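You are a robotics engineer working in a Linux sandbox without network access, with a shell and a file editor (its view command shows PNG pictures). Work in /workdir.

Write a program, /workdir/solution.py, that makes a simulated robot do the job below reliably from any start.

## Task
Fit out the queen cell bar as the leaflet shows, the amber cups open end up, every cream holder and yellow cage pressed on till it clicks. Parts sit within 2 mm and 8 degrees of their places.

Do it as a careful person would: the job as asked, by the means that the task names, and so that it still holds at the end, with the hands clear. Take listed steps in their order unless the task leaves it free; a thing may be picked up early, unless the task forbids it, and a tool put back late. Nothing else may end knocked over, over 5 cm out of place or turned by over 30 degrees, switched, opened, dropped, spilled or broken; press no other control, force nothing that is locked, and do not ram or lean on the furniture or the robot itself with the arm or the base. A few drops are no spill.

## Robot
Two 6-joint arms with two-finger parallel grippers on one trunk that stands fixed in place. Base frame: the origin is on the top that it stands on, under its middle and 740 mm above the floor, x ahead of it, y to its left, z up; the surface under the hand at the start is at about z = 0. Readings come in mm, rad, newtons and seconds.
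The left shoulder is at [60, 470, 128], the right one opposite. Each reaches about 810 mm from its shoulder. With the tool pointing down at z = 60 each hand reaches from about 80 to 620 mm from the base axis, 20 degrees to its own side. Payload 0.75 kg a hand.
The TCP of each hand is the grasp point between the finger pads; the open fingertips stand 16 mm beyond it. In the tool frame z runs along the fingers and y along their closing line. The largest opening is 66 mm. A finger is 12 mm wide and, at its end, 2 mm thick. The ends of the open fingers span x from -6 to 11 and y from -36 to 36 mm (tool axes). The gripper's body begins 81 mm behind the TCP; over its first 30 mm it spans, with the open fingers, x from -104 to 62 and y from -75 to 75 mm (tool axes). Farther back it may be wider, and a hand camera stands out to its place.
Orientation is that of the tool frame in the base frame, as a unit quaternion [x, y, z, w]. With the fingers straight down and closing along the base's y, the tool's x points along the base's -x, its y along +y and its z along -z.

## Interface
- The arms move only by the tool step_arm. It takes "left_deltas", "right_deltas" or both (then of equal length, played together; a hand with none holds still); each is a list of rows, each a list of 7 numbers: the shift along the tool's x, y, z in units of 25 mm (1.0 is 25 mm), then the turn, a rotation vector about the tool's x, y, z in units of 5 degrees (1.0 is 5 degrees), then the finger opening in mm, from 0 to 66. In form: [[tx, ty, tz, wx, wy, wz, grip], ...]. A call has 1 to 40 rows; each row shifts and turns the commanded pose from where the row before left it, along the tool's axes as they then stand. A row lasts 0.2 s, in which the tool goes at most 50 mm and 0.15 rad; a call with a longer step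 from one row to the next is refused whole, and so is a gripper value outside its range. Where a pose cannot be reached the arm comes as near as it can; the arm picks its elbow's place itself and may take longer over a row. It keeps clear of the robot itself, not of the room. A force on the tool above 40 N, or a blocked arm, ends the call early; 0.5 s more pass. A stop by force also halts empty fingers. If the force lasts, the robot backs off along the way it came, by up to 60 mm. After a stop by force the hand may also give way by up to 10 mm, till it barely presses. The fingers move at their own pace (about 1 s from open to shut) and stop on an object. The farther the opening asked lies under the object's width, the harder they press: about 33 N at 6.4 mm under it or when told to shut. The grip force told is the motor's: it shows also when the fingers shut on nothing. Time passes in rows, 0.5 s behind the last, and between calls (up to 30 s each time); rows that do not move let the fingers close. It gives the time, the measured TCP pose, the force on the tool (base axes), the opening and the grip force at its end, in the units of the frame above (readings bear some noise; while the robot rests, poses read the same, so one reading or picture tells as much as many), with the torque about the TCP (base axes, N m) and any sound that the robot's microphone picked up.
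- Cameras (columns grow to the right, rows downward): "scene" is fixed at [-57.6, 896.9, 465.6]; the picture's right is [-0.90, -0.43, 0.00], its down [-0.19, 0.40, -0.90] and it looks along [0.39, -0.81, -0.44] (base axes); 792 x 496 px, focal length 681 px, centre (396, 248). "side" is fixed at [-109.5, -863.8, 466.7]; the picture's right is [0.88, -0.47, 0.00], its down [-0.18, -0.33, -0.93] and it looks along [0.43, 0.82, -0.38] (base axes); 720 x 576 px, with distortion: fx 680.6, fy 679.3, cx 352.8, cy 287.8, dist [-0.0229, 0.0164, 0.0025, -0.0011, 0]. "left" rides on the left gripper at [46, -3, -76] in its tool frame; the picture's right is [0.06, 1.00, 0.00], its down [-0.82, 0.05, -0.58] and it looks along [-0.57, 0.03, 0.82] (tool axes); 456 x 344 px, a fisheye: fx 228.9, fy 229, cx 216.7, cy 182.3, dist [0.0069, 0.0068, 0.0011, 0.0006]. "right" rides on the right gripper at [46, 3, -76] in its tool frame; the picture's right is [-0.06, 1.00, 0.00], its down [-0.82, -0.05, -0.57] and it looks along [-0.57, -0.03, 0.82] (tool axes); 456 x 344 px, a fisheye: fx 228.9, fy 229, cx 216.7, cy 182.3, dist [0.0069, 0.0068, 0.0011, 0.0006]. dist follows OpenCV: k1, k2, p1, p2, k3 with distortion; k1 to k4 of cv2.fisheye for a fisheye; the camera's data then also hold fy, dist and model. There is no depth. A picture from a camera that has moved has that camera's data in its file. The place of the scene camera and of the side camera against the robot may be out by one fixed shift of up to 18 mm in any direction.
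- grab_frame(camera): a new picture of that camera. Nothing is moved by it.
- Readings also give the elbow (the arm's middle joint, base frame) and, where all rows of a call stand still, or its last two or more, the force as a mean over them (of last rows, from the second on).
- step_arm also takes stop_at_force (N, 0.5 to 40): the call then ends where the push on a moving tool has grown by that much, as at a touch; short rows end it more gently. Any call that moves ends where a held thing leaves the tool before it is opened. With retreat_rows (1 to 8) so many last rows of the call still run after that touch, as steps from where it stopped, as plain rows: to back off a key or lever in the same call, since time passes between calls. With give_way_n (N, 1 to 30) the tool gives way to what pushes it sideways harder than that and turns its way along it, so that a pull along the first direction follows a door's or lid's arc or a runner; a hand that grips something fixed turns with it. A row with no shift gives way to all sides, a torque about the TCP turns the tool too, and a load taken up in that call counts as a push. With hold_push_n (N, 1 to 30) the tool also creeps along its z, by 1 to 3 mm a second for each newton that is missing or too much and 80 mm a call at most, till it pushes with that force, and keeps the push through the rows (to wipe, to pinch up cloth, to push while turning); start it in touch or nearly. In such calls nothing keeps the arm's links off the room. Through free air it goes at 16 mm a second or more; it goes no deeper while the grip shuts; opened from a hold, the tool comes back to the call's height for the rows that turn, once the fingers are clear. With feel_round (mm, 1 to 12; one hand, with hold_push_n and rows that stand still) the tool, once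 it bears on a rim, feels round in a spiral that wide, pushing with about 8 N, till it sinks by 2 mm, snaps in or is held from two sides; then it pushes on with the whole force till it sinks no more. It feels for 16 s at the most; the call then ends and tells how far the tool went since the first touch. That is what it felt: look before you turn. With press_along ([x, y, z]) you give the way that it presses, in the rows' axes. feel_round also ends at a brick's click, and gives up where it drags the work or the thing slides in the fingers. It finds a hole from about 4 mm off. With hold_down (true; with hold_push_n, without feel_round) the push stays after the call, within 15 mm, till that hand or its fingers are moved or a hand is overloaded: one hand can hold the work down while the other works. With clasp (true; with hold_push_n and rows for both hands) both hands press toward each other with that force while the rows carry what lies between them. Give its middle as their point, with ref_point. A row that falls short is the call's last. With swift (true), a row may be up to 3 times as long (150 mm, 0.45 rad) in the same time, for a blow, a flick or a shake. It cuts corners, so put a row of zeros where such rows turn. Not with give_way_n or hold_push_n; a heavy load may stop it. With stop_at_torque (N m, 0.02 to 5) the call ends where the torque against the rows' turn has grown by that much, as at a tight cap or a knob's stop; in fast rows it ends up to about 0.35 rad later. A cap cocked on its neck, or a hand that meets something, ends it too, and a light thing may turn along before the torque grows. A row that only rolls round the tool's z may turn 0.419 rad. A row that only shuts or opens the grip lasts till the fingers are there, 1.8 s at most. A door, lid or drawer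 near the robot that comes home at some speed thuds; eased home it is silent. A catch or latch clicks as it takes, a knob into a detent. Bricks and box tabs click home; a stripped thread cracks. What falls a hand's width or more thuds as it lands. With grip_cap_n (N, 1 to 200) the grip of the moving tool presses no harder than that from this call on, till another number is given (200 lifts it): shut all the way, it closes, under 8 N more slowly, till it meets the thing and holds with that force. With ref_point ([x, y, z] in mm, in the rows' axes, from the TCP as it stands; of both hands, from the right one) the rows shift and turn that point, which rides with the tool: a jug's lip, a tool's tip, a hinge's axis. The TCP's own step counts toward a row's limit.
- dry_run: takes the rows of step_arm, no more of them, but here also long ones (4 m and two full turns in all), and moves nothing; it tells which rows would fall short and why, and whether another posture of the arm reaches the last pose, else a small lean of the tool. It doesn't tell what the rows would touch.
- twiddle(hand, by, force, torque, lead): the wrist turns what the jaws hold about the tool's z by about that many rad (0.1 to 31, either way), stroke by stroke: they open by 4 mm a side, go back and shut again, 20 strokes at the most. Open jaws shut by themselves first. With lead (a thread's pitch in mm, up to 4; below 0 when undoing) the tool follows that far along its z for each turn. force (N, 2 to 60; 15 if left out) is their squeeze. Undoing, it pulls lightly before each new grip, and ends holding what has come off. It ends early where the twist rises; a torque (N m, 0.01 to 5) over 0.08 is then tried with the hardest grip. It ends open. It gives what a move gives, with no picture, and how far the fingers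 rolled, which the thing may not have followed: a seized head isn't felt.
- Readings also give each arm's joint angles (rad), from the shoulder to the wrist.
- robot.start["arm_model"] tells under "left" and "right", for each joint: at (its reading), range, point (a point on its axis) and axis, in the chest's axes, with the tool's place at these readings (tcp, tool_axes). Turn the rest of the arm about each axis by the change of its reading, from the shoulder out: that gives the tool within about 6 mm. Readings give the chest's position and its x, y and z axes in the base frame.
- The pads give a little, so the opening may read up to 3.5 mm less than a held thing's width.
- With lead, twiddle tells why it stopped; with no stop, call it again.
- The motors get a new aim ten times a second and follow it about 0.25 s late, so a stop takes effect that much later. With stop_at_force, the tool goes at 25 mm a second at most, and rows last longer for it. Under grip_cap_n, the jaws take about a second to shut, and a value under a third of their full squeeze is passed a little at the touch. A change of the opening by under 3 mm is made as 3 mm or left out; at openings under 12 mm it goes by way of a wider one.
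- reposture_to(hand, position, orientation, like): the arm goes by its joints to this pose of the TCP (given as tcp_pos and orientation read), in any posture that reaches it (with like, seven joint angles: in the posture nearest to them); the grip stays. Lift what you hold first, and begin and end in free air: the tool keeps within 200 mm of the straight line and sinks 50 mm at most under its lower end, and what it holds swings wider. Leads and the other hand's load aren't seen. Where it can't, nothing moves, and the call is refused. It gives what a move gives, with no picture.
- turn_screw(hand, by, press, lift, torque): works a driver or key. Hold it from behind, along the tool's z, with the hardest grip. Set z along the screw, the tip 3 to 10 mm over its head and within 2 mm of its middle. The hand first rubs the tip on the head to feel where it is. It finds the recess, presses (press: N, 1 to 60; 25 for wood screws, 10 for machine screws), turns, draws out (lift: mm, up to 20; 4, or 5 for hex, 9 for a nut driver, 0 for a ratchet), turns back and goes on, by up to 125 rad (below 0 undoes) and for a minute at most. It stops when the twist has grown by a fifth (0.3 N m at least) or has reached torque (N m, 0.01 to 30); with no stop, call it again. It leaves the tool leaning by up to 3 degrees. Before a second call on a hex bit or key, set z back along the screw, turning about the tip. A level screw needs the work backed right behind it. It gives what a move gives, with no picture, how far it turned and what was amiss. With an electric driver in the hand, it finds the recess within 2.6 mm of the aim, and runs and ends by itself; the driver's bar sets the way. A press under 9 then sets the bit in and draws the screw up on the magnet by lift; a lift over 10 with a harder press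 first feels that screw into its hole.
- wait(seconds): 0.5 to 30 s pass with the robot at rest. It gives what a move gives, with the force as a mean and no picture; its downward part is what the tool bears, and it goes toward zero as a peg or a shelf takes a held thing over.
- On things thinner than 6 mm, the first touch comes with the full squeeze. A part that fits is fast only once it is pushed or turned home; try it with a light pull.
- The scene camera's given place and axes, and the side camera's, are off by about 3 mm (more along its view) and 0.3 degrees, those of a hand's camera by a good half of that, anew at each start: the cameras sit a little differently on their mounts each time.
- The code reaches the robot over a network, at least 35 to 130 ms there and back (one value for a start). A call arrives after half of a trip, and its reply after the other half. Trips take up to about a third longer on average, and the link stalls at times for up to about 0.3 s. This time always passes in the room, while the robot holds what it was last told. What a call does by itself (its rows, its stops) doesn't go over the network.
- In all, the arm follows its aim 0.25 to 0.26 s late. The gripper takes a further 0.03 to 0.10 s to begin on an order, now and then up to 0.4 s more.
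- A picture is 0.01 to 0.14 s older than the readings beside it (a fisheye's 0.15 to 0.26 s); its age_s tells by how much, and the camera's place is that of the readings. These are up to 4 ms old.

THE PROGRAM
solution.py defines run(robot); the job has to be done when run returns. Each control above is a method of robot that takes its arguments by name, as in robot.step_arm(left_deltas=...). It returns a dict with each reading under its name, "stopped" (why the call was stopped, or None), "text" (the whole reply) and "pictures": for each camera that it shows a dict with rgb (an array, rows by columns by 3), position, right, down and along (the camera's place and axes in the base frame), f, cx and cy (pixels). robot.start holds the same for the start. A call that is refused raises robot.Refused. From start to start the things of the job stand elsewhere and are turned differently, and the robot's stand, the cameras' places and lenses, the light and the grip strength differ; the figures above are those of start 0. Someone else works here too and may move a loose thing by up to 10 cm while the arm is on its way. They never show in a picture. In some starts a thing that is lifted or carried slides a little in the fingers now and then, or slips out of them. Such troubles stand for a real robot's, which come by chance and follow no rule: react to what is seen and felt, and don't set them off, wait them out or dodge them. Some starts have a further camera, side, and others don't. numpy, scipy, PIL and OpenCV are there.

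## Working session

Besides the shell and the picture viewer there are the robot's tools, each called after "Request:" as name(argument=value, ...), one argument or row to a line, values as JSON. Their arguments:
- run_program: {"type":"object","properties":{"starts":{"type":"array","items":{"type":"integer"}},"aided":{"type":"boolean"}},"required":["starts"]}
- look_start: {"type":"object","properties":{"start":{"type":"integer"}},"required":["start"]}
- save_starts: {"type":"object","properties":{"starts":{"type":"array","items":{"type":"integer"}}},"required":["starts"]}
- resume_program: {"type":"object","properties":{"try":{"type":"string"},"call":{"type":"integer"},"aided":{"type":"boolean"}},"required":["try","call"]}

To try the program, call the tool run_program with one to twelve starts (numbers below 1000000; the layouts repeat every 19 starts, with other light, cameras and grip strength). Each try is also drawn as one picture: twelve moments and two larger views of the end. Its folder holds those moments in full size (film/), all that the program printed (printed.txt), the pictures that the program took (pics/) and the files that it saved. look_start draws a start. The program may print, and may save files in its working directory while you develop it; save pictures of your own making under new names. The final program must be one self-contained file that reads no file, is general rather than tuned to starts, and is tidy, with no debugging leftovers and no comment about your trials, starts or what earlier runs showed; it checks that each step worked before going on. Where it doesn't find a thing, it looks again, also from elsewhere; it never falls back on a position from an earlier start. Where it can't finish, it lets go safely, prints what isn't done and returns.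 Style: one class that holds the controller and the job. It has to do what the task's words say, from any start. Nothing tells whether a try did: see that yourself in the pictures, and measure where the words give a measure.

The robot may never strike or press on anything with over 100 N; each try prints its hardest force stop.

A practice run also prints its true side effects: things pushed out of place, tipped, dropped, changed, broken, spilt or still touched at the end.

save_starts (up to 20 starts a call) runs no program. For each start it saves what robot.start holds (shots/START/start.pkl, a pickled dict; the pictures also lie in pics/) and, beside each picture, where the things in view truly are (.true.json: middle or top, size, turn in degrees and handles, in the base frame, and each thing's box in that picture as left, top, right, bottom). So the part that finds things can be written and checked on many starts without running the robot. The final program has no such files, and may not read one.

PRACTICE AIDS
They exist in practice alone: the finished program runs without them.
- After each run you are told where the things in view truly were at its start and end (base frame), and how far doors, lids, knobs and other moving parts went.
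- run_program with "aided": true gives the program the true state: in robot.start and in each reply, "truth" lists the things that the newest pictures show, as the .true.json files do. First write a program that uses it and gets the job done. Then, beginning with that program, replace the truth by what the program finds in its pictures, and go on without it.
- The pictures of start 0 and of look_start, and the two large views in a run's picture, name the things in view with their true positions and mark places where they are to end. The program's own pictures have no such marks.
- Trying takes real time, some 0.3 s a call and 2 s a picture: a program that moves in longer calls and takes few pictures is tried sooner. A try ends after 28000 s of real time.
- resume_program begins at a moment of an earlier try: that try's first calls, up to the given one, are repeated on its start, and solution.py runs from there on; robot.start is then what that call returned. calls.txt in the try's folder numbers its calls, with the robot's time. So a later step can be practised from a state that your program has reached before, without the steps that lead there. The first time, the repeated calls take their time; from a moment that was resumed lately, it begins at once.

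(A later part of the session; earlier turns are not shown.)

```bash
cd /workdir && cat src/80_handle.py src/90_job.py
```

```text
    # ------------------------------------------------------------------ handling a part

    def examine(self, part, arms):
        """Measures a part from close by: from above, then aslant till it is plain which way it lies."""
        shape, views, fit = SHAPES[part.kind], [], part
        fitted = [self.seat(socket, part.kind) + rim_points(UP, shape.radius, shape.half)
                  for socket in self.sockets if part.kind in socket.stack and apart(self.seat(socket), part.centre) < 80]

        def cost(stance):
            if not views:
                return stance.cost + 0.05 * stance.distance + 0.02 * abs(stance.pitch) + stance.arm.parked
            spread = min(angle_between(stance.sight, fit.centre - view.eye) for view in views)
            return (stance.cost + 0.05 * stance.distance + 0.3 * abs(spread - 42)
                    - 12 * abs(stance.sight[:2] @ fit.axis[:2])
                    + 30 * hidden(fit.centre[None], fit.centre - stance.sight * stance.distance, screens)[0])

        screens = self.obstacles(part)
        screens = screens[[distances(part.centre[None], each[None])[0] > 3 for each in screens]]
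        for _ in range(5):
            stances = self.vantages(arms, fit.centre, (150, 180, 230), (-15, -30, -45, 25) if views else (0, -20, 15, -40))
            if not stances:
                raise Setback(f"a {part.kind} cannot be looked at")
            stance = min(stances, key=cost)
            arms, stance.arm.grip = [stance.arm], 66.0
            self.travel(stance.arm, stance.q)
            views.append(self.without(self.look(stance.arm), fitted))
            if len(views) == 1:
                fit = self.spot_part(views[0], part)
                continue
            fit = self.identify(views, fit)
            if fit.score < 0 or (fit.score > shape.least and fit.lead > 40 + 0.04 * fit.score):
                break
        if fit.score < shape.least:
            self.parts = [each for each in self.parts if each is not part]
            raise Setback(f"no {part.kind} is where one seemed to be")
        self.put_to_rest(fit)
        vars(fit).update(promise=1.0, doubt=1.0, known=True, seen_by=arms[0])
        body = box(fit.centre, frame_of(fit.axis), [shape.radius, shape.radius, shape.half])[None]
        others = [each for each in self.parts if distances(each.centre[None], body)[0] > 4]
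        if len(others) == len(self.parts) or part.doubt > 10:
            others = [each for each in others if each is not part]
        self.parts = others + [fit]
        return fit

    def refit(self, view, kind, centre, axis, ways, slides=((0, 0, 0),)):
        """Fits a part anew in one picture; it may have shifted a little, or slid, since it was measured."""
        matches = [(*self.seek_part(view, kind, centre + slide, [axis], 6)[0], slide) for slide in np.array(slides)]
        _, match, _, slide = max(matches, key=lambda match: match[0] - match[3] @ match[3] / 4)
        sight, shifts = unit(centre - view.eye), np.array(ways)[:, :3]
        rates = shifts @ (np.eye(3) - 0.8 * np.outer(sight, sight))
        amounts = np.linalg.solve(rates @ rates.T + 0.25 * np.eye(len(ways)), rates @ (match - centre - 0.8 * sight * (sight @ slide)))
        starts = [amounts, None] if np.linalg.norm(match - centre) > 2 else [amounts]
        return max((self.fit_part([view], kind, centre, axis, ways, start) for start in starts), key=lambda fit: fit.score)

    def holds_something(self, arm):
        return arm.grip == 0 and self.opening(arm) > 4

    def measure_held(self, arm, held, across, along, swing):
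        """Finds how the part sits in the fingers, given how far (mm, rad) it may be from an earlier estimate."""
        view, shape = self.look(arm), SHAPES[held.kind]
        if not self.holds_something(arm):
            raise Setback(f"the {held.kind} slipped out of the fingers")
        place, axes = self.pose(arm, view.q)
        x, y, z = axes.T
        lever = axes @ (held.centre - FINGERTIP + 5 * UP)
        ways = [[*x * across, 0, 0, 0], [*y * 0.5, 0, 0, 0], [*z * along, 0, 0, 0], [*np.cross(y, lever) * swing, *y * swing]]
        guess = held.kind, place + axes @ held.centre, axes @ held.axis
        slides = np.outer(np.arange(-2, 3) * shape.half / 6, z)
        fit = self.refit(view, *guess, ways, slides)
        self.note("swing", arm, angle_between(fit.axis, guess[2]), fit)
        if angle_between(fit.axis, guess[2]) < shape.vague:
            fit = self.refit(view, *guess, ways[:3], slides)
        if fit.score > 0:
            arm.held = Record(kind=held.kind, centre=(fit.centre - place) @ axes, axis=fit.axis @ axes)
        self.note("held", arm, held, fit)
        return view

    def lower(self, arm, place, axes, gap):
        """Lines the fingertips up some way over a pose, then goes straight down to it. Tells how far off they stay."""
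        self.glide(arm, place + gap * UP, axes)
        error = self.settle(arm, place + gap * UP, axes, FINGERTIP, 0.7, 2.0, tries=6)
        if np.linalg.norm(error[:2]) > 2.5:
            raise self.snag(arm, arm.q, "the hand cannot be lined up")
        self.glide(arm, place + UP, axes, step=5)
        error = self.settle(arm, place, axes, FINGERTIP, 1.0, 0.8, tries=3)
        self.note("lower", arm, error, None)
        return np.linalg.norm(error)

    def rise(self, arm, height):
        """Takes the tool straight up, or up and inward where the arm is too short for that."""
        place, axes = self.pose(arm)
        goals = (place + height * UP + drift * unit((arm.shoulder - place) * [1, 1, 0]) for drift in (0, 10, 25, 50))
        self.glide(arm, next((goal for goal in goals if self.solve(arm, goal, axes) is not None), place))

    def pick(self, part, grasp):
        """Takes hold of a part, after a last look at it from between the fingers."""
        arm, shape = grasp.arm, SHAPES[part.kind]
        arm.grip = grasp.opening
        self.travel(arm, grasp.above)
        ways = [[4, 0, 0, 0, 0, 0], [0, 4, 0, 0, 0, 0], [0, 0, 0, 0, 0, 0.1]]
        fit = self.refit(self.look(arm), part.kind, part.centre + part.lift * UP, part.axis, ways)
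        self.note("pregrasp", arm, part, fit)
        if fit.score < 10:
            part.known = False
            raise Setback(f"the {part.kind} is no longer there")
        swing = about(UP, bearing(fit.axis) - bearing(part.axis) if abs(part.axis[2]) < 0.7 else 0)
        if self.lower(arm, fit.centre + swing @ (grasp.place - part.centre), swing @ grasp.axes, grasp.rise - 16) > 5:
            raise self.snag(arm, grasp.q, f"the fingers cannot get down to the {part.kind}")
        held = self.as_held(fit, *self.pose(arm))
        self.set_grip(arm, 0, grip_cap_n=shape.squeeze)
        if abs(self.opening(arm) - shape.width) > 3.5:
            self.release(arm, grasp.opening, grasp.rise)
            raise self.snag(arm, grasp.q, f"the fingers did not get the {part.kind}")
        self.parts = [each for each in self.parts if each is not part]
        arm.held = held
        self.rise(arm, grasp.rise)
        self.measure_held(arm, held, 2.5, 1.0, 0.05)

    def release(self, arm, opening, height):
        self.set_grip(arm, opening)
        arm.held = None
        self.rise(arm, height)

    def set_down(self, arm, landing, lift):
        """Puts the held part on a spot of the table."""
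        self.travel(arm, landing.above)
        self.measure_held(arm, arm.held, 1.5, 1.5, 0.08)
        place, axes = self.setting_pose(arm.held, landing.target + lift * UP, landing.heading, landing.tilt, False)
        if self.lower(arm, place, axes, 8) > 10:
            raise self.snag(arm, landing.q, f"the {arm.held.kind} cannot be set down")
        self.parts.append(self.as_set_down(arm.held, *self.pose(arm)))
        self.note("down", arm, arm.held, self.parts[-1])
        self.release(arm, landing.opening, landing.rise)

    def seat_as_seen(self, view, socket, kind):
        """Where a part belongs on a socket, as the picture shows it to the arm that took it."""
        place, axes = self.pose(view.arm, view.q)
        clear = self.without(view, [place + outline_of(view.arm.held) @ axes.T] if view.arm.held else [])
        fit = self.fit_jig(clear, self.jig, (2.0, 0.01), 5)
        self.note("jig", view.arm, view, fit)
        if fit is None:
            return self.seat(socket, kind)
        return view.eye + view.axes @ fit.axes.T @ ([0, socket.y, PLATE_TOP + SHAPES[kind].seat] - fit.eye)

    def line_up(self, arm, landing, held):
        """Brings the held part just over its socket, by sight. Gives the pose that seats it, and the part's foot."""
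        shape = SHAPES[held.kind]
        for attempt in range(5):
            view = self.measure_held(arm, held, 0.7, 3.0, 0.05)
            seat = self.seat_as_seen(view, landing.socket, held.kind)
            place, axes = self.setting_pose(arm.held, seat, landing.heading, 0, True)
            foot = arm.held.centre - shape.half * arm.held.axis
            here, here_axes = self.pose(arm)
            gap = here + here_axes @ foot - place - axes @ foot
            self.note("gap", arm, seat, gap)
            if np.linalg.norm(gap[:2]) < 0.6 and gap[2] < shape.entry + 6 and attempt:
                break
            self.glide(arm, place + (shape.entry + 3.5) * UP, axes, step=5)
            self.settle(arm, place + (shape.entry + 3.5) * UP, axes, foot)
        return place, axes, foot

    def press(self, arm, place, axes, foot):
        """Pushes straight down, harder step by step, till the part clicks or, if it is a loose fit, is down."""
        shape, bias, goal, clicks = SHAPES[arm.held.kind], arm.bias.copy(), place + axes @ foot, self.clicks
        lowest = goal[2] + (-4 if shape.clicks else 1)
        for push in range(0, shape.push + 1, 3):
            clicked = self.clicks > clicks
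            here, here_axes, points, joint_axes = self.chain(arm, arm.q + self.joint_errors(arm, arm.q))
            point = here + here_axes @ foot
            q = self.solve(arm, np.r_[goal[:2], point[2] - 1] - axes @ foot, axes)
            if q is None or point[2] < lowest or self.reply[f"{arm.hand}_ft_force"][2] > 31:
                break
            lead = JOINT_YIELD * (np.cross(joint_axes, point - points) @ UP) * -push / 1000
            play = 0.7 * self.slack(arm, q) * np.clip((q - arm.q) / 1e-3, -1, 1)
            self.send(arm, [q + self.sag(arm, q) + bias + lead + play], rest=2)
            self.note("press", arm, push, self.pose(arm)[0] + self.pose(arm)[1] @ foot - goal)
            if clicked:
                break

    def insert(self, arm, place, axes, foot):
        """Takes the held part down into its seat, then the load off. Tells whether it went home."""
        self.glide(arm, place + 7.5 * UP, axes, step=2)
        self.settle(arm, place + 7 * UP, axes, foot, 0.5, 1.5, tries=4)
        self.note("press", arm, -1, self.pose(arm)[0] + self.pose(arm)[1] @ foot - place - axes @ foot)
        clicks, bias = self.clicks, arm.bias.copy()
        with contextlib.suppress(Setback):
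            self.press(arm, place, axes, foot)
        home = self.clicks > clicks if SHAPES[arm.held.kind].clicks else self.pose(arm)[0][2] < place[2] + 3.5
        self.send(arm, [arm.q + self.sag(arm, arm.q) + bias], rest=1)
        self.note("press", arm, 99, self.pose(arm)[0] + self.pose(arm)[1] @ foot - place - axes @ foot)
        arm.bias = bias
        return home

    def sits(self, view, socket, kind):
        """Tells whether a picture shows a part of this kind upright on a socket."""
        shape, seat = SHAPES[kind], self.seat_as_seen(view, socket, kind)
        ways = np.r_[np.eye(6)[:3], [[*np.cross(way, UP) * 0.3 * shape.half, *way * 0.3] for way in (EX, EY)]]
        fit = self.refit(view, kind, seat, UP, ways)
        sits = fit.score > 0 and angle_between(fit.axis, UP) < 12 and apart(fit.centre, seat) < 4
        self.note("sits", view.arm, sits, (seat, fit))
        return sits

    def confirm(self, socket, view=None):
        """Looks whether the top part of a socket sits right; if not, it counts as a loose part again."""
        kind = socket.stack[-1]
        if view and self.sits(view, socket, kind):
            return
        stances = self.vantages(self.arms.values(), self.seat(socket, kind), (140, 170, 220), (0, -20, 15))
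        for _ in range(1 if view else 2):
            if not stances:
                return
            stance = min(stances, key=lambda stance: stance.cost + 0.05 * stance.distance + 3 * stance.arm.parked)
            self.travel(stance.arm, stance.q)
            if self.sits(self.look(stance.arm), socket, kind):
                return
            stances = [each for each in stances if angle_between(each.sight, stance.sight) > 15]
        print(f"A {kind} does not sit right; it is taken up again.")
        socket.stack.pop()
        self.parts.append(likely_part(kind, self.seat(socket, kind), UP, 2.0, known=True))

    def put_on(self, arm, landing):
        """Fits the held part on its socket."""
        kind = arm.held.kind
        self.travel(arm, landing.above)
        if not self.insert(arm, *self.line_up(arm, landing, arm.held)):
            raise self.snag(arm, landing.q, f"a {kind} does not go home")
        landing.socket.stack.append(kind)
        self.release(arm, landing.opening, APPROACH + SHAPES[kind].half / 2)
        self.confirm(landing.socket, self.look(arm))
        self.note("seated", arm, landing.socket, kind)

    # ------------------------------------------------------------------ the job

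    def open_sockets(self, kind):
        return [socket for socket in self.sockets if len(socket.stack) == KINDS.index(kind)]

    def worth(self, part):
        """A part's promise, halved for each setback at its place."""
        return part.promise / 2 ** sum(miss.kind == part.kind and apart(miss.centre, part.centre) < 20 for miss in self.misses)

    def survey(self, views, margin=2.0, guesses=()):
        """Finds anew what stands on the table: of each kind, as many parts as are still loose."""
        for view in views:
            self.place_view(view)
        self.seek_fixtures(views, margin)
        known = [part for part in self.parts if part.known]
        found = [part for part in self.seek_parts(views) if not any(
            each.kind == part.kind and apart(each.centre, part.centre) < 8 + min(each.centre[2], 34) for each in known)]
        self.parts = []
        for part in sorted([*known, *found, *guesses], key=lambda part: -self.worth(part) - part.known):
            if sum(each.kind == part.kind for each in self.parts) < sum(part.kind not in socket.stack for socket in self.sockets):
                self.parts.append(part)

    def prepare(self, shift):
        """Finds the jig and calibrates both arms on it."""
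        self.get_ready()
        views = self.overview(shift)
        self.jig, self.jig_sightings = self.seek_jig(views), []
        if self.jig is None:
            raise Setback("the jig was not found")
        self.seek_table(views)
        self.survey(views, margin=15.0)
        for arm in reversed(self.arms.values()):
            if not self.calibrate_arm(arm):
                raise Setback(f"the {arm.hand} arm could not be calibrated")
        self.calibrated = True

    def take_stock(self, kind, shift):
        """Checks the cups that stand open, and looks for the loose parts; some may hide on the jig."""
        for socket in self.open_sockets("cage"):
            self.confirm(socket)
        origin, axes = self.jig_frame(self.jig)
        self.survey(self.overview(shift), guesses=[likely_part(kind, origin + axes @ [0, y, PLATE_TOP], UP, 0.06, doubt=25.0)
                                                   for y in range(-125, 126, 50)])

    def move_one(self, part):
        """Takes a part to a socket, or to a spot from which it can get there."""
        arms, sockets = list(self.arms.values()), self.open_sockets(part.kind)
        part = self.examine(part, arms)
        for socket in sockets:
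            if part.kind == "cup" and part.axis[2] == 1 and np.linalg.norm(part.centre - self.seat(socket, "cup")) < 5 \
                    and not any(miss.kind == "cup" and apart(miss.centre, part.centre) < 5 for miss in self.misses):
                self.misses.append(self.parts.pop())
                socket.stack.append(part.kind)
                return self.confirm(socket)
        grasp, landing = self.choose_move(part, sockets, arms)
        if grasp.arm is not part.seen_by:
            part = self.examine(part, [grasp.arm])
            grasp, landing = self.choose_move(part, sockets, [grasp.arm])
        self.note("move", grasp.arm, part, (grasp, landing))
        self.pick(part, grasp)
        if landing.socket:
            return self.put_on(grasp.arm, landing)
        return self.set_down(grasp.arm, landing, part.lift if apart(landing.target, part.centre) < 150 else 0.0)

    def put_aside(self, arm):
        """Sets the held part down on the table, standing or lying as is easiest."""
        part, boxes = self.as_set_down(arm.held, *self.pose(arm)), self.obstacles()
        spots = self.spots(part, self.sockets)
        for tilt in sorted((0, 90, -90, 180), key=lambda tilt: abs(wrap(lean_of(arm.held) - tilt + 10))):
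            landing = self.spot_landing(arm, arm.held, tilt, spots, boxes)
            if landing:
                return self.set_down(arm, landing, 0.0)
        raise Setback(f"no spot was found for the {part.kind}")

    def recover(self):
        """Frees the hands after a setback. A part that has left the fingers is looked for under them."""
        for arm in self.arms.values():
            if arm.parked:
                continue
            if arm.held and not self.holds_something(arm):
                place, axes = self.pose(arm)
                below = (place + axes @ arm.held.centre) * [1, 1, 0]
                if distances(below[None], np.array(self.jig_boxes(JIG_BOXES)))[0] < 10:
                    self.parts.append(likely_part(arm.held.kind, below + (PLATE_TOP + 12) * UP, UP, 2.0, doubt=25.0, known=True))
                arm.held = None
            if not arm.held:
                self.set_grip(arm, max(self.opening(arm), 30))
            if self.pose(arm)[0][2] < 150:
                with contextlib.suppress(Setback):
                    self.rise(arm, 45)
            self.reposture(arm, arm.q)
            if arm.held:
                self.put_aside(arm)

    def work(self):
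        """Fits all holders, then all cups, then all cages, looking over the table anew for each kind and after a setback."""
        surveyed, setbacks = None, 0
        for _ in range(MOST_ROUNDS):
            kind, part = next(filter(self.open_sockets, KINDS), None), None
            if kind is None:
                return
            try:
                shift = OVERVIEW_SHIFTS[setbacks % len(OVERVIEW_SHIFTS)]
                if setbacks:
                    self.recover()
                if not self.calibrated:
                    self.prepare(shift)
                elif surveyed != kind:
                    self.take_stock(kind, shift)
                    surveyed = kind
                else:
                    part = max((part for part in self.parts if part.kind == kind), key=self.worth, default=None)
                    if part is None:
                        raise Setback(f"no {kind} is to be seen")
                    self.move_one(part)
                    setbacks = 0
            except (Setback, self.robot.Refused) as setback:
                print(f"Looking again: {setback}.")
                surveyed, setbacks = None, setbacks + 1
                self.misses += [part] if part else []

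    def finish(self):
        """Lets go of what is held, takes the hands clear and tells what is not done."""
        for step in [self.recover] * 3 * any(arm.held or arm.grip == 0 for arm in self.arms.values()) + [
                functools.partial(self.park, arm) for arm in self.arms.values()]:
            with contextlib.suppress(Setback, self.robot.Refused):
                step()
        for kind in KINDS:
            missing = sum(kind not in socket.stack for socket in self.sockets)
            if missing:
                print(f"Not done: {missing} of the {kind}s could not be fitted.")


def run(robot):
    job = QueenCellBar(robot)
    try:
        job.work()
    finally:
        job.finish()
```

```bash
cd /workdir && cat src/30_view.py src/40_plan.py
```

```text
    # ------------------------------------------------------------------ pictures

    def look(self, arm):
        """A picture of this hand's camera, once the arm is at rest."""
        self.send(arm, [], rest=1)
        return self.make_view(arm, self.robot.grab_frame(camera=arm.hand)["pictures"][arm.hand])

    def make_view(self, arm, picture):
        place = np.array(picture["position"], float)
        axes = nearest_rotation(np.array([picture["right"], picture["down"], picture["along"]]).T)
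        image = np.asarray(picture["rgb"], np.float32)
        if arm.lens is None:
            tcp, hand_axes = self.chain(arm, arm.q)[:2]
            lens = Record(focal=np.array([picture["f"], picture["fy"]]), dist=list(picture["dist"]),
                          centre=np.array([picture["cx"], picture["cy"]]),
                          place=hand_axes.T @ (place - tcp), axes=hand_axes.T @ axes)
            lens.rays = to_rays(lens, np.moveaxis(np.indices(image.shape[:2])[::-1], 0, -1))
            arm.lens = lens
        hand_axes = axes @ arm.lens.axes.T
        q = self.refine_joints(arm, arm.q, place - hand_axes @ arm.lens.place, hand_axes, 0.0003)
        view = self.place_view(Record(arm=arm, lens=arm.lens, q=q, image=image, opening=self.opening(arm)))
        view.tones = self.tones(view)
        return view

    def mount(self, arm, calibration=None):
        """The camera's true place and axes in the tool's frame."""
        calibration = arm.calibration if calibration is None else calibration
        return arm.lens.place + calibration[10:13], turn(calibration[13:16]) @ arm.lens.axes

    def camera_pose(self, arm, q, calibration=None):
        tcp, hand_axes = self.pose(arm, q, calibration)
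        place, axes = self.mount(arm, calibration)
        return tcp + hand_axes @ place, hand_axes @ axes

    def place_view(self, view):
        """Gives a view the camera pose that the calibration now tells, and a mask of what the fingers leave free."""
        view.eye, view.axes = self.camera_pose(view.arm, view.q)
        view.free = self.free_pixels(view.arm, view.opening, margin=1.0 if view.arm.finger_fit else 3.5)
        return view

    def tones(self, view):
        """Each pixel's lightness against that of the table, and its redness and blueness against those of wood as light."""
        red, green, blue = np.moveaxis(np.log(blur(view.image, 0.6) + 6), -1, 0)
        tones = np.stack([green, red - green, blue - green], -1)
        wood = view.free & ((view.lens.rays @ view.axes[2]) < -0.6) & (np.abs(tones - WOOD_TONES) < WOOD_TONE_SPREAD).all(-1)
        if wood.sum() > 3000 and len(view.arm.table_tones) < 9:
            view.arm.table_tones.append(np.median(tones[wood], 0))
        tones -= np.median(view.arm.table_tones or [WOOD_TONES], 0).astype(np.float32)
        even = cv2.morphologyEx(blur(green, 1.0), cv2.MORPH_GRADIENT, np.ones((5, 5))) < 0.06
        plain = tones[cv2.erode((wood & even).astype(np.uint8), np.ones((7, 7))) > 0]
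        levels = np.arange(-0.2, 0.5, 0.04)
        bands = [plain[np.abs(plain[:, 0] - level) < 0.03] for level in levels]
        curve = np.array([[-0.3, 0, 0]] + [np.median(band, 0) for band in bands if len(band) > 300])
        for channel in (1, 2):
            tones[..., channel] -= np.interp(tones[..., 0], curve[:, 0], curve[:, channel])
        return tones

    def free_pixels(self, arm, opening, margin):
        eye, axes = self.mount(arm)
        ahead = unit(axes[:, 2] * [1, 0, 1])
        frame = np.array([EY, np.cross(ahead, EY), ahead]).T
        rays = arm.lens.rays @ axes.T @ frame
        across, down = np.moveaxis(rays[..., :2] / np.maximum(rays[..., 2:], 1e-3), -1, 0)
        free = arm.lens.rays[..., 2] > np.cos(np.radians(57))
        for side in (-1, 1):
            outline = ((FINGER_OUTLINE + [0, opening / 2, 0]) * [1, side, 1] - eye) @ frame
            knuckle, near, far, heel = outline[:, :2] / outline[:, 2:] * [side, 1]
            beyond = far + 4 * (heel - far)
            slack = margin / 100
            inner = np.interp(down, [near[1], far[1], beyond[1]], [near[0], far[0], beyond[0]])
            upper = np.interp(side * across, [near[0], knuckle[0]], [near[1], knuckle[1] - 0.01])
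            free &= (side * across < inner - slack) | (down < upper - slack)
        return free

    @staticmethod
    def project(view, points):
        return to_pixels(view.lens, (np.asarray(points, float) - view.eye) @ view.axes)

    @staticmethod
    def is_free(view, pixels):
        return sample(view.free.astype(np.uint8), np.atleast_2d(pixels)[None] if np.ndim(pixels) < 3 else pixels,
                      cv2.INTER_NEAREST).reshape(np.shape(pixels)[:-1]) > 0

    def without(self, view, outlines):
        """The view with what lies within these outlines of points counted as hidden."""
        covered = np.zeros(view.free.shape, np.uint8)
        for outline in outlines:
            cv2.fillConvexPoly(covered, cv2.convexHull(self.project(view, outline).astype(np.int32)), 1)
        return Record(**{**vars(view), "free": view.free & ~ndimage.binary_dilation(covered, iterations=4)})

    @staticmethod
    def find_edges(view, pixels, normals, reach):
        """Along each normal, the offset and height of the steepest rise in brightness."""
        offsets = np.arange(-reach - 1, reach + 1.01, 0.5)
        profiles = sample(view.image[..., 1], pixels[:, None] + offsets[:, None] * normals[:, None], cv2.INTER_CUBIC)
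        rises = profiles[:, 2:] - profiles[:, :-2]
        best = rises[:, 1:-1].argmax(1) + 1
        before, peak, after = (rises[np.arange(len(pixels)), best + k] for k in (-1, 0, 1))
        shift = 0.25 * (before - after) / np.minimum(before - 2 * peak + after, -1e-6)
        return offsets[best + 1] + np.clip(shift, -0.5, 0.5), np.where((peak >= before) & (peak >= after), peak, 0)

    def fit_edges(self, view, points, tangents, brighter, camera, prior, reaches, usable):
        """Fits the six numbers of camera(x) so that the model's edges meet those in the picture."""
        def pixels_of(x, these):
            eye, axes = camera(x)
            return to_pixels(view.lens, (these - eye) @ axes)

        x = np.zeros(6)
        for reach in reaches:
            pixels = pixels_of(x, points)
            normals = unit(pixels_of(x, points + tangents) - pixels)[:, ::-1] * [1, -1]
            normals *= np.sign(((pixels_of(x, points + brighter) - pixels) * normals).sum(1))[:, None]
            offsets, rises = self.find_edges(view, pixels, normals, reach)
            tried = usable(pixels + normals * (reach + 1)) & usable(pixels - normals * (reach + 1))
            good = tried & (rises > 4)
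            if good.sum() < 12:
                return None
            found = (pixels + normals * offsets[:, None])[good]
            for _ in range(4):
                gaps, rates = jacobian(lambda y: ((pixels_of(y, points[good]) - found) * normals[good]).sum(1),
                                       x, [1e-2] * 3 + [1e-4] * 3)
                weights = 1 / (1 + (gaps / (reach / 4)) ** 2) / (0.5 * reach) ** 2
                information = rates.T @ (rates * weights[:, None])
                x = x - np.linalg.solve(information + prior, rates.T @ (gaps * weights) + prior @ x)
        close = (np.abs(gaps) < 0.7).sum()
        return Record(x=x, information=information, prior=prior, count=close, share=close / tried.sum())

    # ------------------------------------------------------------------ the jig and the calibration

    def fit_fingers(self, view):
        """Finds from the open fingers' outline how the camera sits on the gripper."""
        points, tangents, outward = [], [], []
        for side in (-1, 1):
            outline = (FINGER_OUTLINE + [0, view.opening / 2, 0]) * [1, side, 1]
            for a, b, shares, away in ((0, 1, np.linspace(0.35, 0.95, 14), EX), (1, 2, np.linspace(0.25, 0.75, 5), -side * EY),
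                                       (2, 3, np.linspace(0.05, 0.8, 18), -side * EY)):
                points += [outline[a] + share * (outline[b] - outline[a]) for share in shares]
                tangents += [unit(outline[b] - outline[a])] * len(shares)
                outward += [away] * len(shares)
        arm = view.arm
        return self.fit_edges(view, np.array(points), np.array(tangents), np.array(outward),
                              lambda x: self.mount(arm, np.r_[np.zeros(10), x]), np.diag(CALIBRATION_SPREAD[10:] ** -2),
                              (12, 6, 3, 2), lambda pixels: np.ones(len(pixels), bool))

    def jig_edges(self, eye):
        """Points on the jig's contrasting edges that an eye sees, their directions and their brighter sides."""
        base_ys = np.arange(-140, 141, 5.0)
        gap_ys = np.r_[[y + d for y in (-50, 0, 50) for d in range(-9, 10, 3)],
                       [y + d for y in (-98, 98) for d in range(-6, 7, 3)]]
        across = np.arange(-9, 10, 3.0)
        edges = [(0, 0, -1, base_ys[np.abs(base_ys) > 48], 1), (0, 0, 1, base_ys, 1)]
        for side in (-1, 1):
            edges += [(0, 1, side, np.arange(-30, 31, 5.0), 1), (1, 0, side, gap_ys, -1), (1, 1, side, across, -1)]
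            edges += [(plate, 1, side, across, 1) for plate in range(2, 6)]
            for clamp in (6, 7):
                edges += [(clamp, 1, side, np.array([-25, -22, -19, 19, 22, 25]), -1),
                          (clamp, 0, side, np.arange(-5, 6, 3.3), -1)]
        points, outward, brighter, owners = [], [], [], []
        for block, axis, side, spots, sign in edges:
            middle, half_x, half_y, foot, top = JIG_BOXES[block]
            normal = side * np.eye(3)[axis]
            face = middle * EY + normal * (half_x, half_y)[axis]
            height = foot if (eye - face) @ normal > 0 else top
            points += [face + spot * np.eye(3)[1 - axis] + height * UP for spot in spots]
            outward += [normal] * len(spots)
            brighter += [sign * normal] * len(spots)
            owners += [block] * len(spots)
        points, owners, seen = np.array(points), np.array(owners), np.ones(len(points), bool)
        stacks = [block for socket in self.sockets for block in self.stack_blocks(socket)]
        for block, (middle, half_x, half_y, foot, top) in enumerate([*JIG_BOXES, *stacks]):
            margin = np.where((owners == block) | (block < 2) | ((owners == 1) & (block < 6)), -0.2, 1.0)[:, None]
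            seen &= ~rays_hit_box(points, eye, np.array([-half_x, middle - half_y, foot]) - margin,
                                  np.array([half_x, middle + half_y, top]) + margin)
        return points[seen], np.cross(UP, np.array(outward)[seen]), np.array(brighter)[seen]

    @staticmethod
    def jig_frame(jig):
        return np.array([jig[0], jig[1], 0.0]), turn(UP * jig[2])

    def seat(self, socket, kind=None):
        """The middle of a part of this kind when it sits on a socket; without a kind, that of the plate."""
        origin, axes = self.jig_frame(self.jig)
        return origin + axes @ [0, socket.y, PLATE_TOP + (SHAPES[kind].seat if kind else 0)]

    def fit_jig(self, view, jig, spread, search=0):
        """The camera's pose in the jig's frame; spread is how far (mm, rad) it may be from the expected one."""
        origin, jig_axes = self.jig_frame(jig)
        eye, axes = jig_axes.T @ (view.eye - origin), jig_axes.T @ view.axes
        points, tangents, brighter = self.jig_edges(eye)
        if search:
            shifts = np.array(list(itertools.product(range(-search, search + 1), repeat=2)))
            sides = [to_pixels(view.lens, (points + 3 * sign * brighter - eye) @ axes) + shifts[:, None] for sign in (1, -1)]
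            contrast = sample(view.image[..., 1], sides[0]) - sample(view.image[..., 1], sides[1])
            du, dv = shifts[(contrast * self.is_free(view, sides[0]) * self.is_free(view, sides[1])).sum(1).argmax()]
            axes = axes @ turn(np.array([dv, -du, 0]) / view.lens.focal[0])
        fit = self.fit_edges(view, points, tangents, brighter, lambda x: (eye + x[:3], turn(x[3:]) @ axes),
                             np.diag(np.repeat(spread, 3) ** -2.0), (5, 4, 3, 2, 1.5) if search else (4, 2.5, 1.5),
                             lambda pixels: self.is_free(view, pixels))
        if fit is None or fit.count < 45 or fit.share < 0.6:
            return None
        fit.eye, fit.axes, fit.arm, fit.q = eye + fit.x[:3], turn(fit.x[3:]) @ axes, view.arm, view.q
        return fit

    def calibrate(self):
        """Solves for both arms' errors and the jig's place from all sightings of the jig and the fingers."""
        size = len(CALIBRATION_SPREAD)
        state = np.r_[self.arms["left"].calibration, self.arms["right"].calibration, self.jig]
        prior = np.diag(np.r_[CALIBRATION_SPREAD, CALIBRATION_SPREAD, 1e3, 1e3, 1.0] ** -2.0)
        scatter = np.diag(np.repeat([0.4, 0.0015], 3) ** 2)
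        steps = np.r_[CALIBRATION_SPREAD * 1e-3, 1e-2, 1e-2, 1e-5]
        for _ in range(3):
            normal, slope = prior.copy(), prior @ np.r_[state[:-3], 0, 0, 0]
            for k, arm in enumerate(self.arms.values()):
                if arm.finger_fit:
                    own = slice(k * size + 10, k * size + 16)
                    normal[own, own] += arm.finger_fit.information
                    slope[own] += arm.finger_fit.information @ (state[own] - arm.finger_fit.x)
            for fit in self.jig_sightings:
                def gap(unknowns):
                    eye, axes = self.camera_pose(fit.arm, fit.q, unknowns[:size])
                    origin, jig_axes = self.jig_frame(unknowns[size:])
                    return np.r_[jig_axes.T @ (eye - origin) - fit.eye, turn_of(jig_axes.T @ axes @ fit.axes.T)]

                own = np.r_[np.arange(size) + size * HANDS.index(fit.arm.hand), 2 * size + np.arange(3)]
                error, rates = jacobian(gap, state[own], steps)
                weight = np.linalg.inv(np.linalg.inv(fit.information + 1e-6 * np.eye(6)) + scatter)
                fit.misfit = error @ weight @ error
                weight /= 1 + fit.misfit / 200 if len(self.jig_sightings) > 6 and fit.settled else 1
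                fit.settled = True
                normal[np.ix_(own, own)] += rates.T @ weight @ rates
                slope[own] += rates.T @ weight @ error
            state = state - np.linalg.solve(normal, slope)
        self.arms["left"].calibration, self.arms["right"].calibration, self.jig = np.split(state, [size, 2 * size])

    def note_jig(self, fit):
        fit.settled = False
        self.jig_sightings.append(fit)
        self.calibrate()

    # ------------------------------------------------------------------ keeping clear

    @staticmethod
    def stand_boxes(arm):
        return [box(arm.shoulder * [1, 1, 0], np.eye(3), half) for half in ([100, 100, 15], [62, 62, 165])]

    def robot_boxes(self):
        """Boxes round the robot's middle post and the stands of its arms."""
        post = [box([0, 0, 0], np.eye(3), [48, 48, 55]), box([0, 0, 70], np.eye(3), [33, 33, 60]),
                box([-75, 0, 330], about(EY, -20), [22, 22, 220])]
        return post + [each for arm in self.arms.values() for each in self.stand_boxes(arm)]

    def jig_boxes(self, blocks, margin=0.0):
        origin, axes = self.jig_frame(self.jig)
        return [box(origin + axes @ [0, y, top / 2], axes, np.array([half_x, half_y, top / 2]) + margin)
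                for y, half_x, half_y, _, top in blocks]

    def obstacles(self, leave_out=None):
        """Boxes round all that stands on the table, but for one part or socket."""
        boxes = self.robot_boxes() + [each for fixture in self.fixtures.values() for each in fixture]
        if self.jig is not None:
            boxes += self.jig_boxes(self.jig_blocks(leave_out))
        for part in self.parts:
            if part is not leave_out and part.doubt < 10:
                shape = SHAPES[part.kind]
                half = np.array([shape.radius, shape.radius, shape.half]) + part.doubt
                boxes.append(box(part.centre, frame_of(part.axis), half))
        return np.array(boxes)

    def jig_blocks(self, leave_out=None):
        """The jig's boxes, with those round its clamp screws and round what stands on each socket."""
        blocks = [*JIG_BOXES, *([y, 28, 8, 0, PLATE_TOP + 7] for y in JIG_BOXES[6:, 0])]
        return blocks + [block for socket in self.sockets if socket is not leave_out for block in self.stack_blocks(socket)]

    @staticmethod
    def stack_blocks(socket):
        shapes = [SHAPES[kind] for kind in socket.stack]
        return [[socket.y, 7, 7, PLATE_TOP, PLATE_TOP + 7]] + [
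            [socket.y, shape.radius, shape.radius, PLATE_TOP, PLATE_TOP + shape.seat + shape.half] for shape in shapes]

    def levels(self, points):
        """The height of the table, board or jig under each point."""
        boxes = np.array(self.jig_boxes(self.jig_blocks()) + [self.fixtures[kind][0] for kind in BOARDS if kind in self.fixtures])
        local = np.matmul(points - boxes[:, None, :3], boxes[:, 3:12].reshape(-1, 3, 3))
        return ((np.abs(local) < boxes[:, None, 12:])[..., :2].all(-1) * 2 * boxes[:, None, 14]).max(0)

    def clearance(self, arm, q, boxes, opening, load=None):
        """The least distance of the arm, its hand and its load from the table and the boxes; none if it meets itself."""
        place, axes, joints, _ = self.chain(arm, q + self.joint_errors(arm, q))
        hull = hand_hull(opening)
        if load:
            hull = np.r_[hull, np.insert(outline_of(load), 3, 1.0, axis=1)]
        hand = place + hull[:, :3] @ axes.T
        shoulder, elbow, wrist = joints[1], joints[2], joints[4]
        points = np.r_[hand, np.linspace(elbow, wrist, 9), np.linspace(wrist, place - 150 * axes[:, 2], 3)]
        radii = np.r_[hull[:, 3], np.full(12, 45.0)]
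        room = np.minimum(points[:, 2], distances(points, boxes)) - radii
        links = np.array([box((a + b) / 2, frame_of(b - a), [20, 20, np.linalg.norm(b - a) / 2 - 30])
                          for a, b in ((shoulder, elbow), (elbow, wrist))])
        return room.min() if distances(hand[hull[:, 2] > -120], links).min() > 0 else -50.0

    def strain(self, arm, q):
        """A cost for joints near their limits, a straight wrist or elbow, and a rolled forearm."""
        margin = min((q - arm.limits[:, 0]).min(), (arm.limits[:, 1] - q).min())
        wrist, elbow = q[4], q[2] - arm.crank
        if margin < 0.06 or wrist < 0.25 or elbow < 0.2:
            return np.inf
        return 12 * (max(0.25 - margin, 0) + max(0.5 - wrist, 0) + max(0.5 - elbow, 0)) + 0.6 * abs(q[3])

    def stance(self, arm, place, axes, boxes, opening, rise=APPROACH, least=0.5):
        """The posture, with its cost, in which the arm can go down to a pose from just above it; or None."""
        q = self.solve(arm, place, axes)
        above = self.solve(arm, place + rise * UP, axes) if rise and q is not None else q
        if above is None or np.abs(above - q).max() > 0.7:
            return None
        cost = max(self.strain(arm, q), self.strain(arm, above))
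        rooms = []
        for each in [q, above] if rise else [q]:
            rooms.append(self.clearance(arm, each, boxes, opening) if cost < np.inf else -np.inf)
            if rooms[-1] < least:
                return None
        cost += max(4 - rooms[0], 0) * 0.5 + max(15 - rooms[-1], 0) * 0.1 + 0.15 * np.abs(q - arm.q).sum()
        cost += 0.2 * max(42 - distances(place + BODY_HULL[:, :3] @ axes.T, np.array(self.stand_boxes(arm))).min(), 0)
        cost += 12 * sum(np.abs(q - snag).max() < 0.4 for snag in arm.snags)
        return Record(cost=cost, arm=arm, q=q, above=above, place=place, axes=axes, rise=rise)

    def route(self, arm, goal):
        """The corners of a clear way through the joints' space to these readings, as low as may be."""
        boxes, ends = self.obstacles(), [arm.q, goal]
        opening = round(max(arm.grip, self.opening(arm)))
        rooms = np.array([self.clearance(arm, q, boxes, opening, arm.held) for q in ends])
        places = np.array([self.chain(arm, q)[0] for q in ends])

        def is_clear(start, end):
            for q in self.between(arm, start, end, step=14.0):
                need = rooms - 2 + 0.08 * np.linalg.norm(places - self.chain(arm, q)[0], axis=1)
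                if self.clearance(arm, q, boxes, opening, arm.held) < min(12.0, *need):
                    return False
            return True

        if is_clear(*ends):
            return [goal]
        corners = ends
        for detour in DETOURS[1:]:
            exits = [np.clip(q + detour, *(arm.limits + [0.05, -0.05]).T) for q in ends]
            usable = [is_clear(*leg) for leg in zip(ends, exits)]
            corners = [new if use else old for new, use, old in zip(exits, usable, corners)]
            if any(usable) and is_clear(*corners):
                return [corner for corner, end in zip(corners, ends) if corner is not end] + [goal]
        raise self.snag(arm, goal, "no clear way was found")

    def travel(self, arm, goal):
        """Takes the arm through free air to these readings, the other arm being out of the way."""
        other = self.arms[HANDS[1 - HANDS.index(arm.hand)]]
        if not other.parked and goal is not arm.home:
            self.park(other)
        arm.parked = False
        for _ in range(2):
            corners = self.route(arm, goal)
            commands = [self.aim_for(arm, q, q - before) for before, q in zip([arm.q] + corners, corners)]
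            self.send(arm, np.repeat(commands, 2, axis=0))
            self.note("bias", arm, arm.bias, np.linalg.norm(self.pose(arm)[0] - self.pose(arm, goal)[0]))
            if np.abs(arm.bias).max() < MOST_BIAS:
                return
            self.reposture(arm, arm.q)
        raise self.snag(arm, goal, "the arm fell short of its goal")

    def park(self, arm):
        self.travel(arm, arm.home)
        arm.parked = True

    def vantages(self, arms, target, ranges, pitches, lean=12.0):
        """Postures from which a camera sees a point above its fingers, lean degrees off the tool's axis."""
        boxes, found = self.obstacles(), []
        sight = about(EY, -lean) @ UP
        for arm, distance, pitch, heading in itertools.product(arms, ranges, pitches, HEADINGS):
            axes = tool_axes(heading, pitch)
            place = target - axes @ (self.mount(arm)[0] + sight * distance)
            stance = self.stance(arm, place, axes, boxes, round(arm.grip), rise=0, least=12)
            if stance:
                stance.sight, stance.distance, stance.pitch = axes @ sight, distance, pitch
                found.append(stance)
        return found
```

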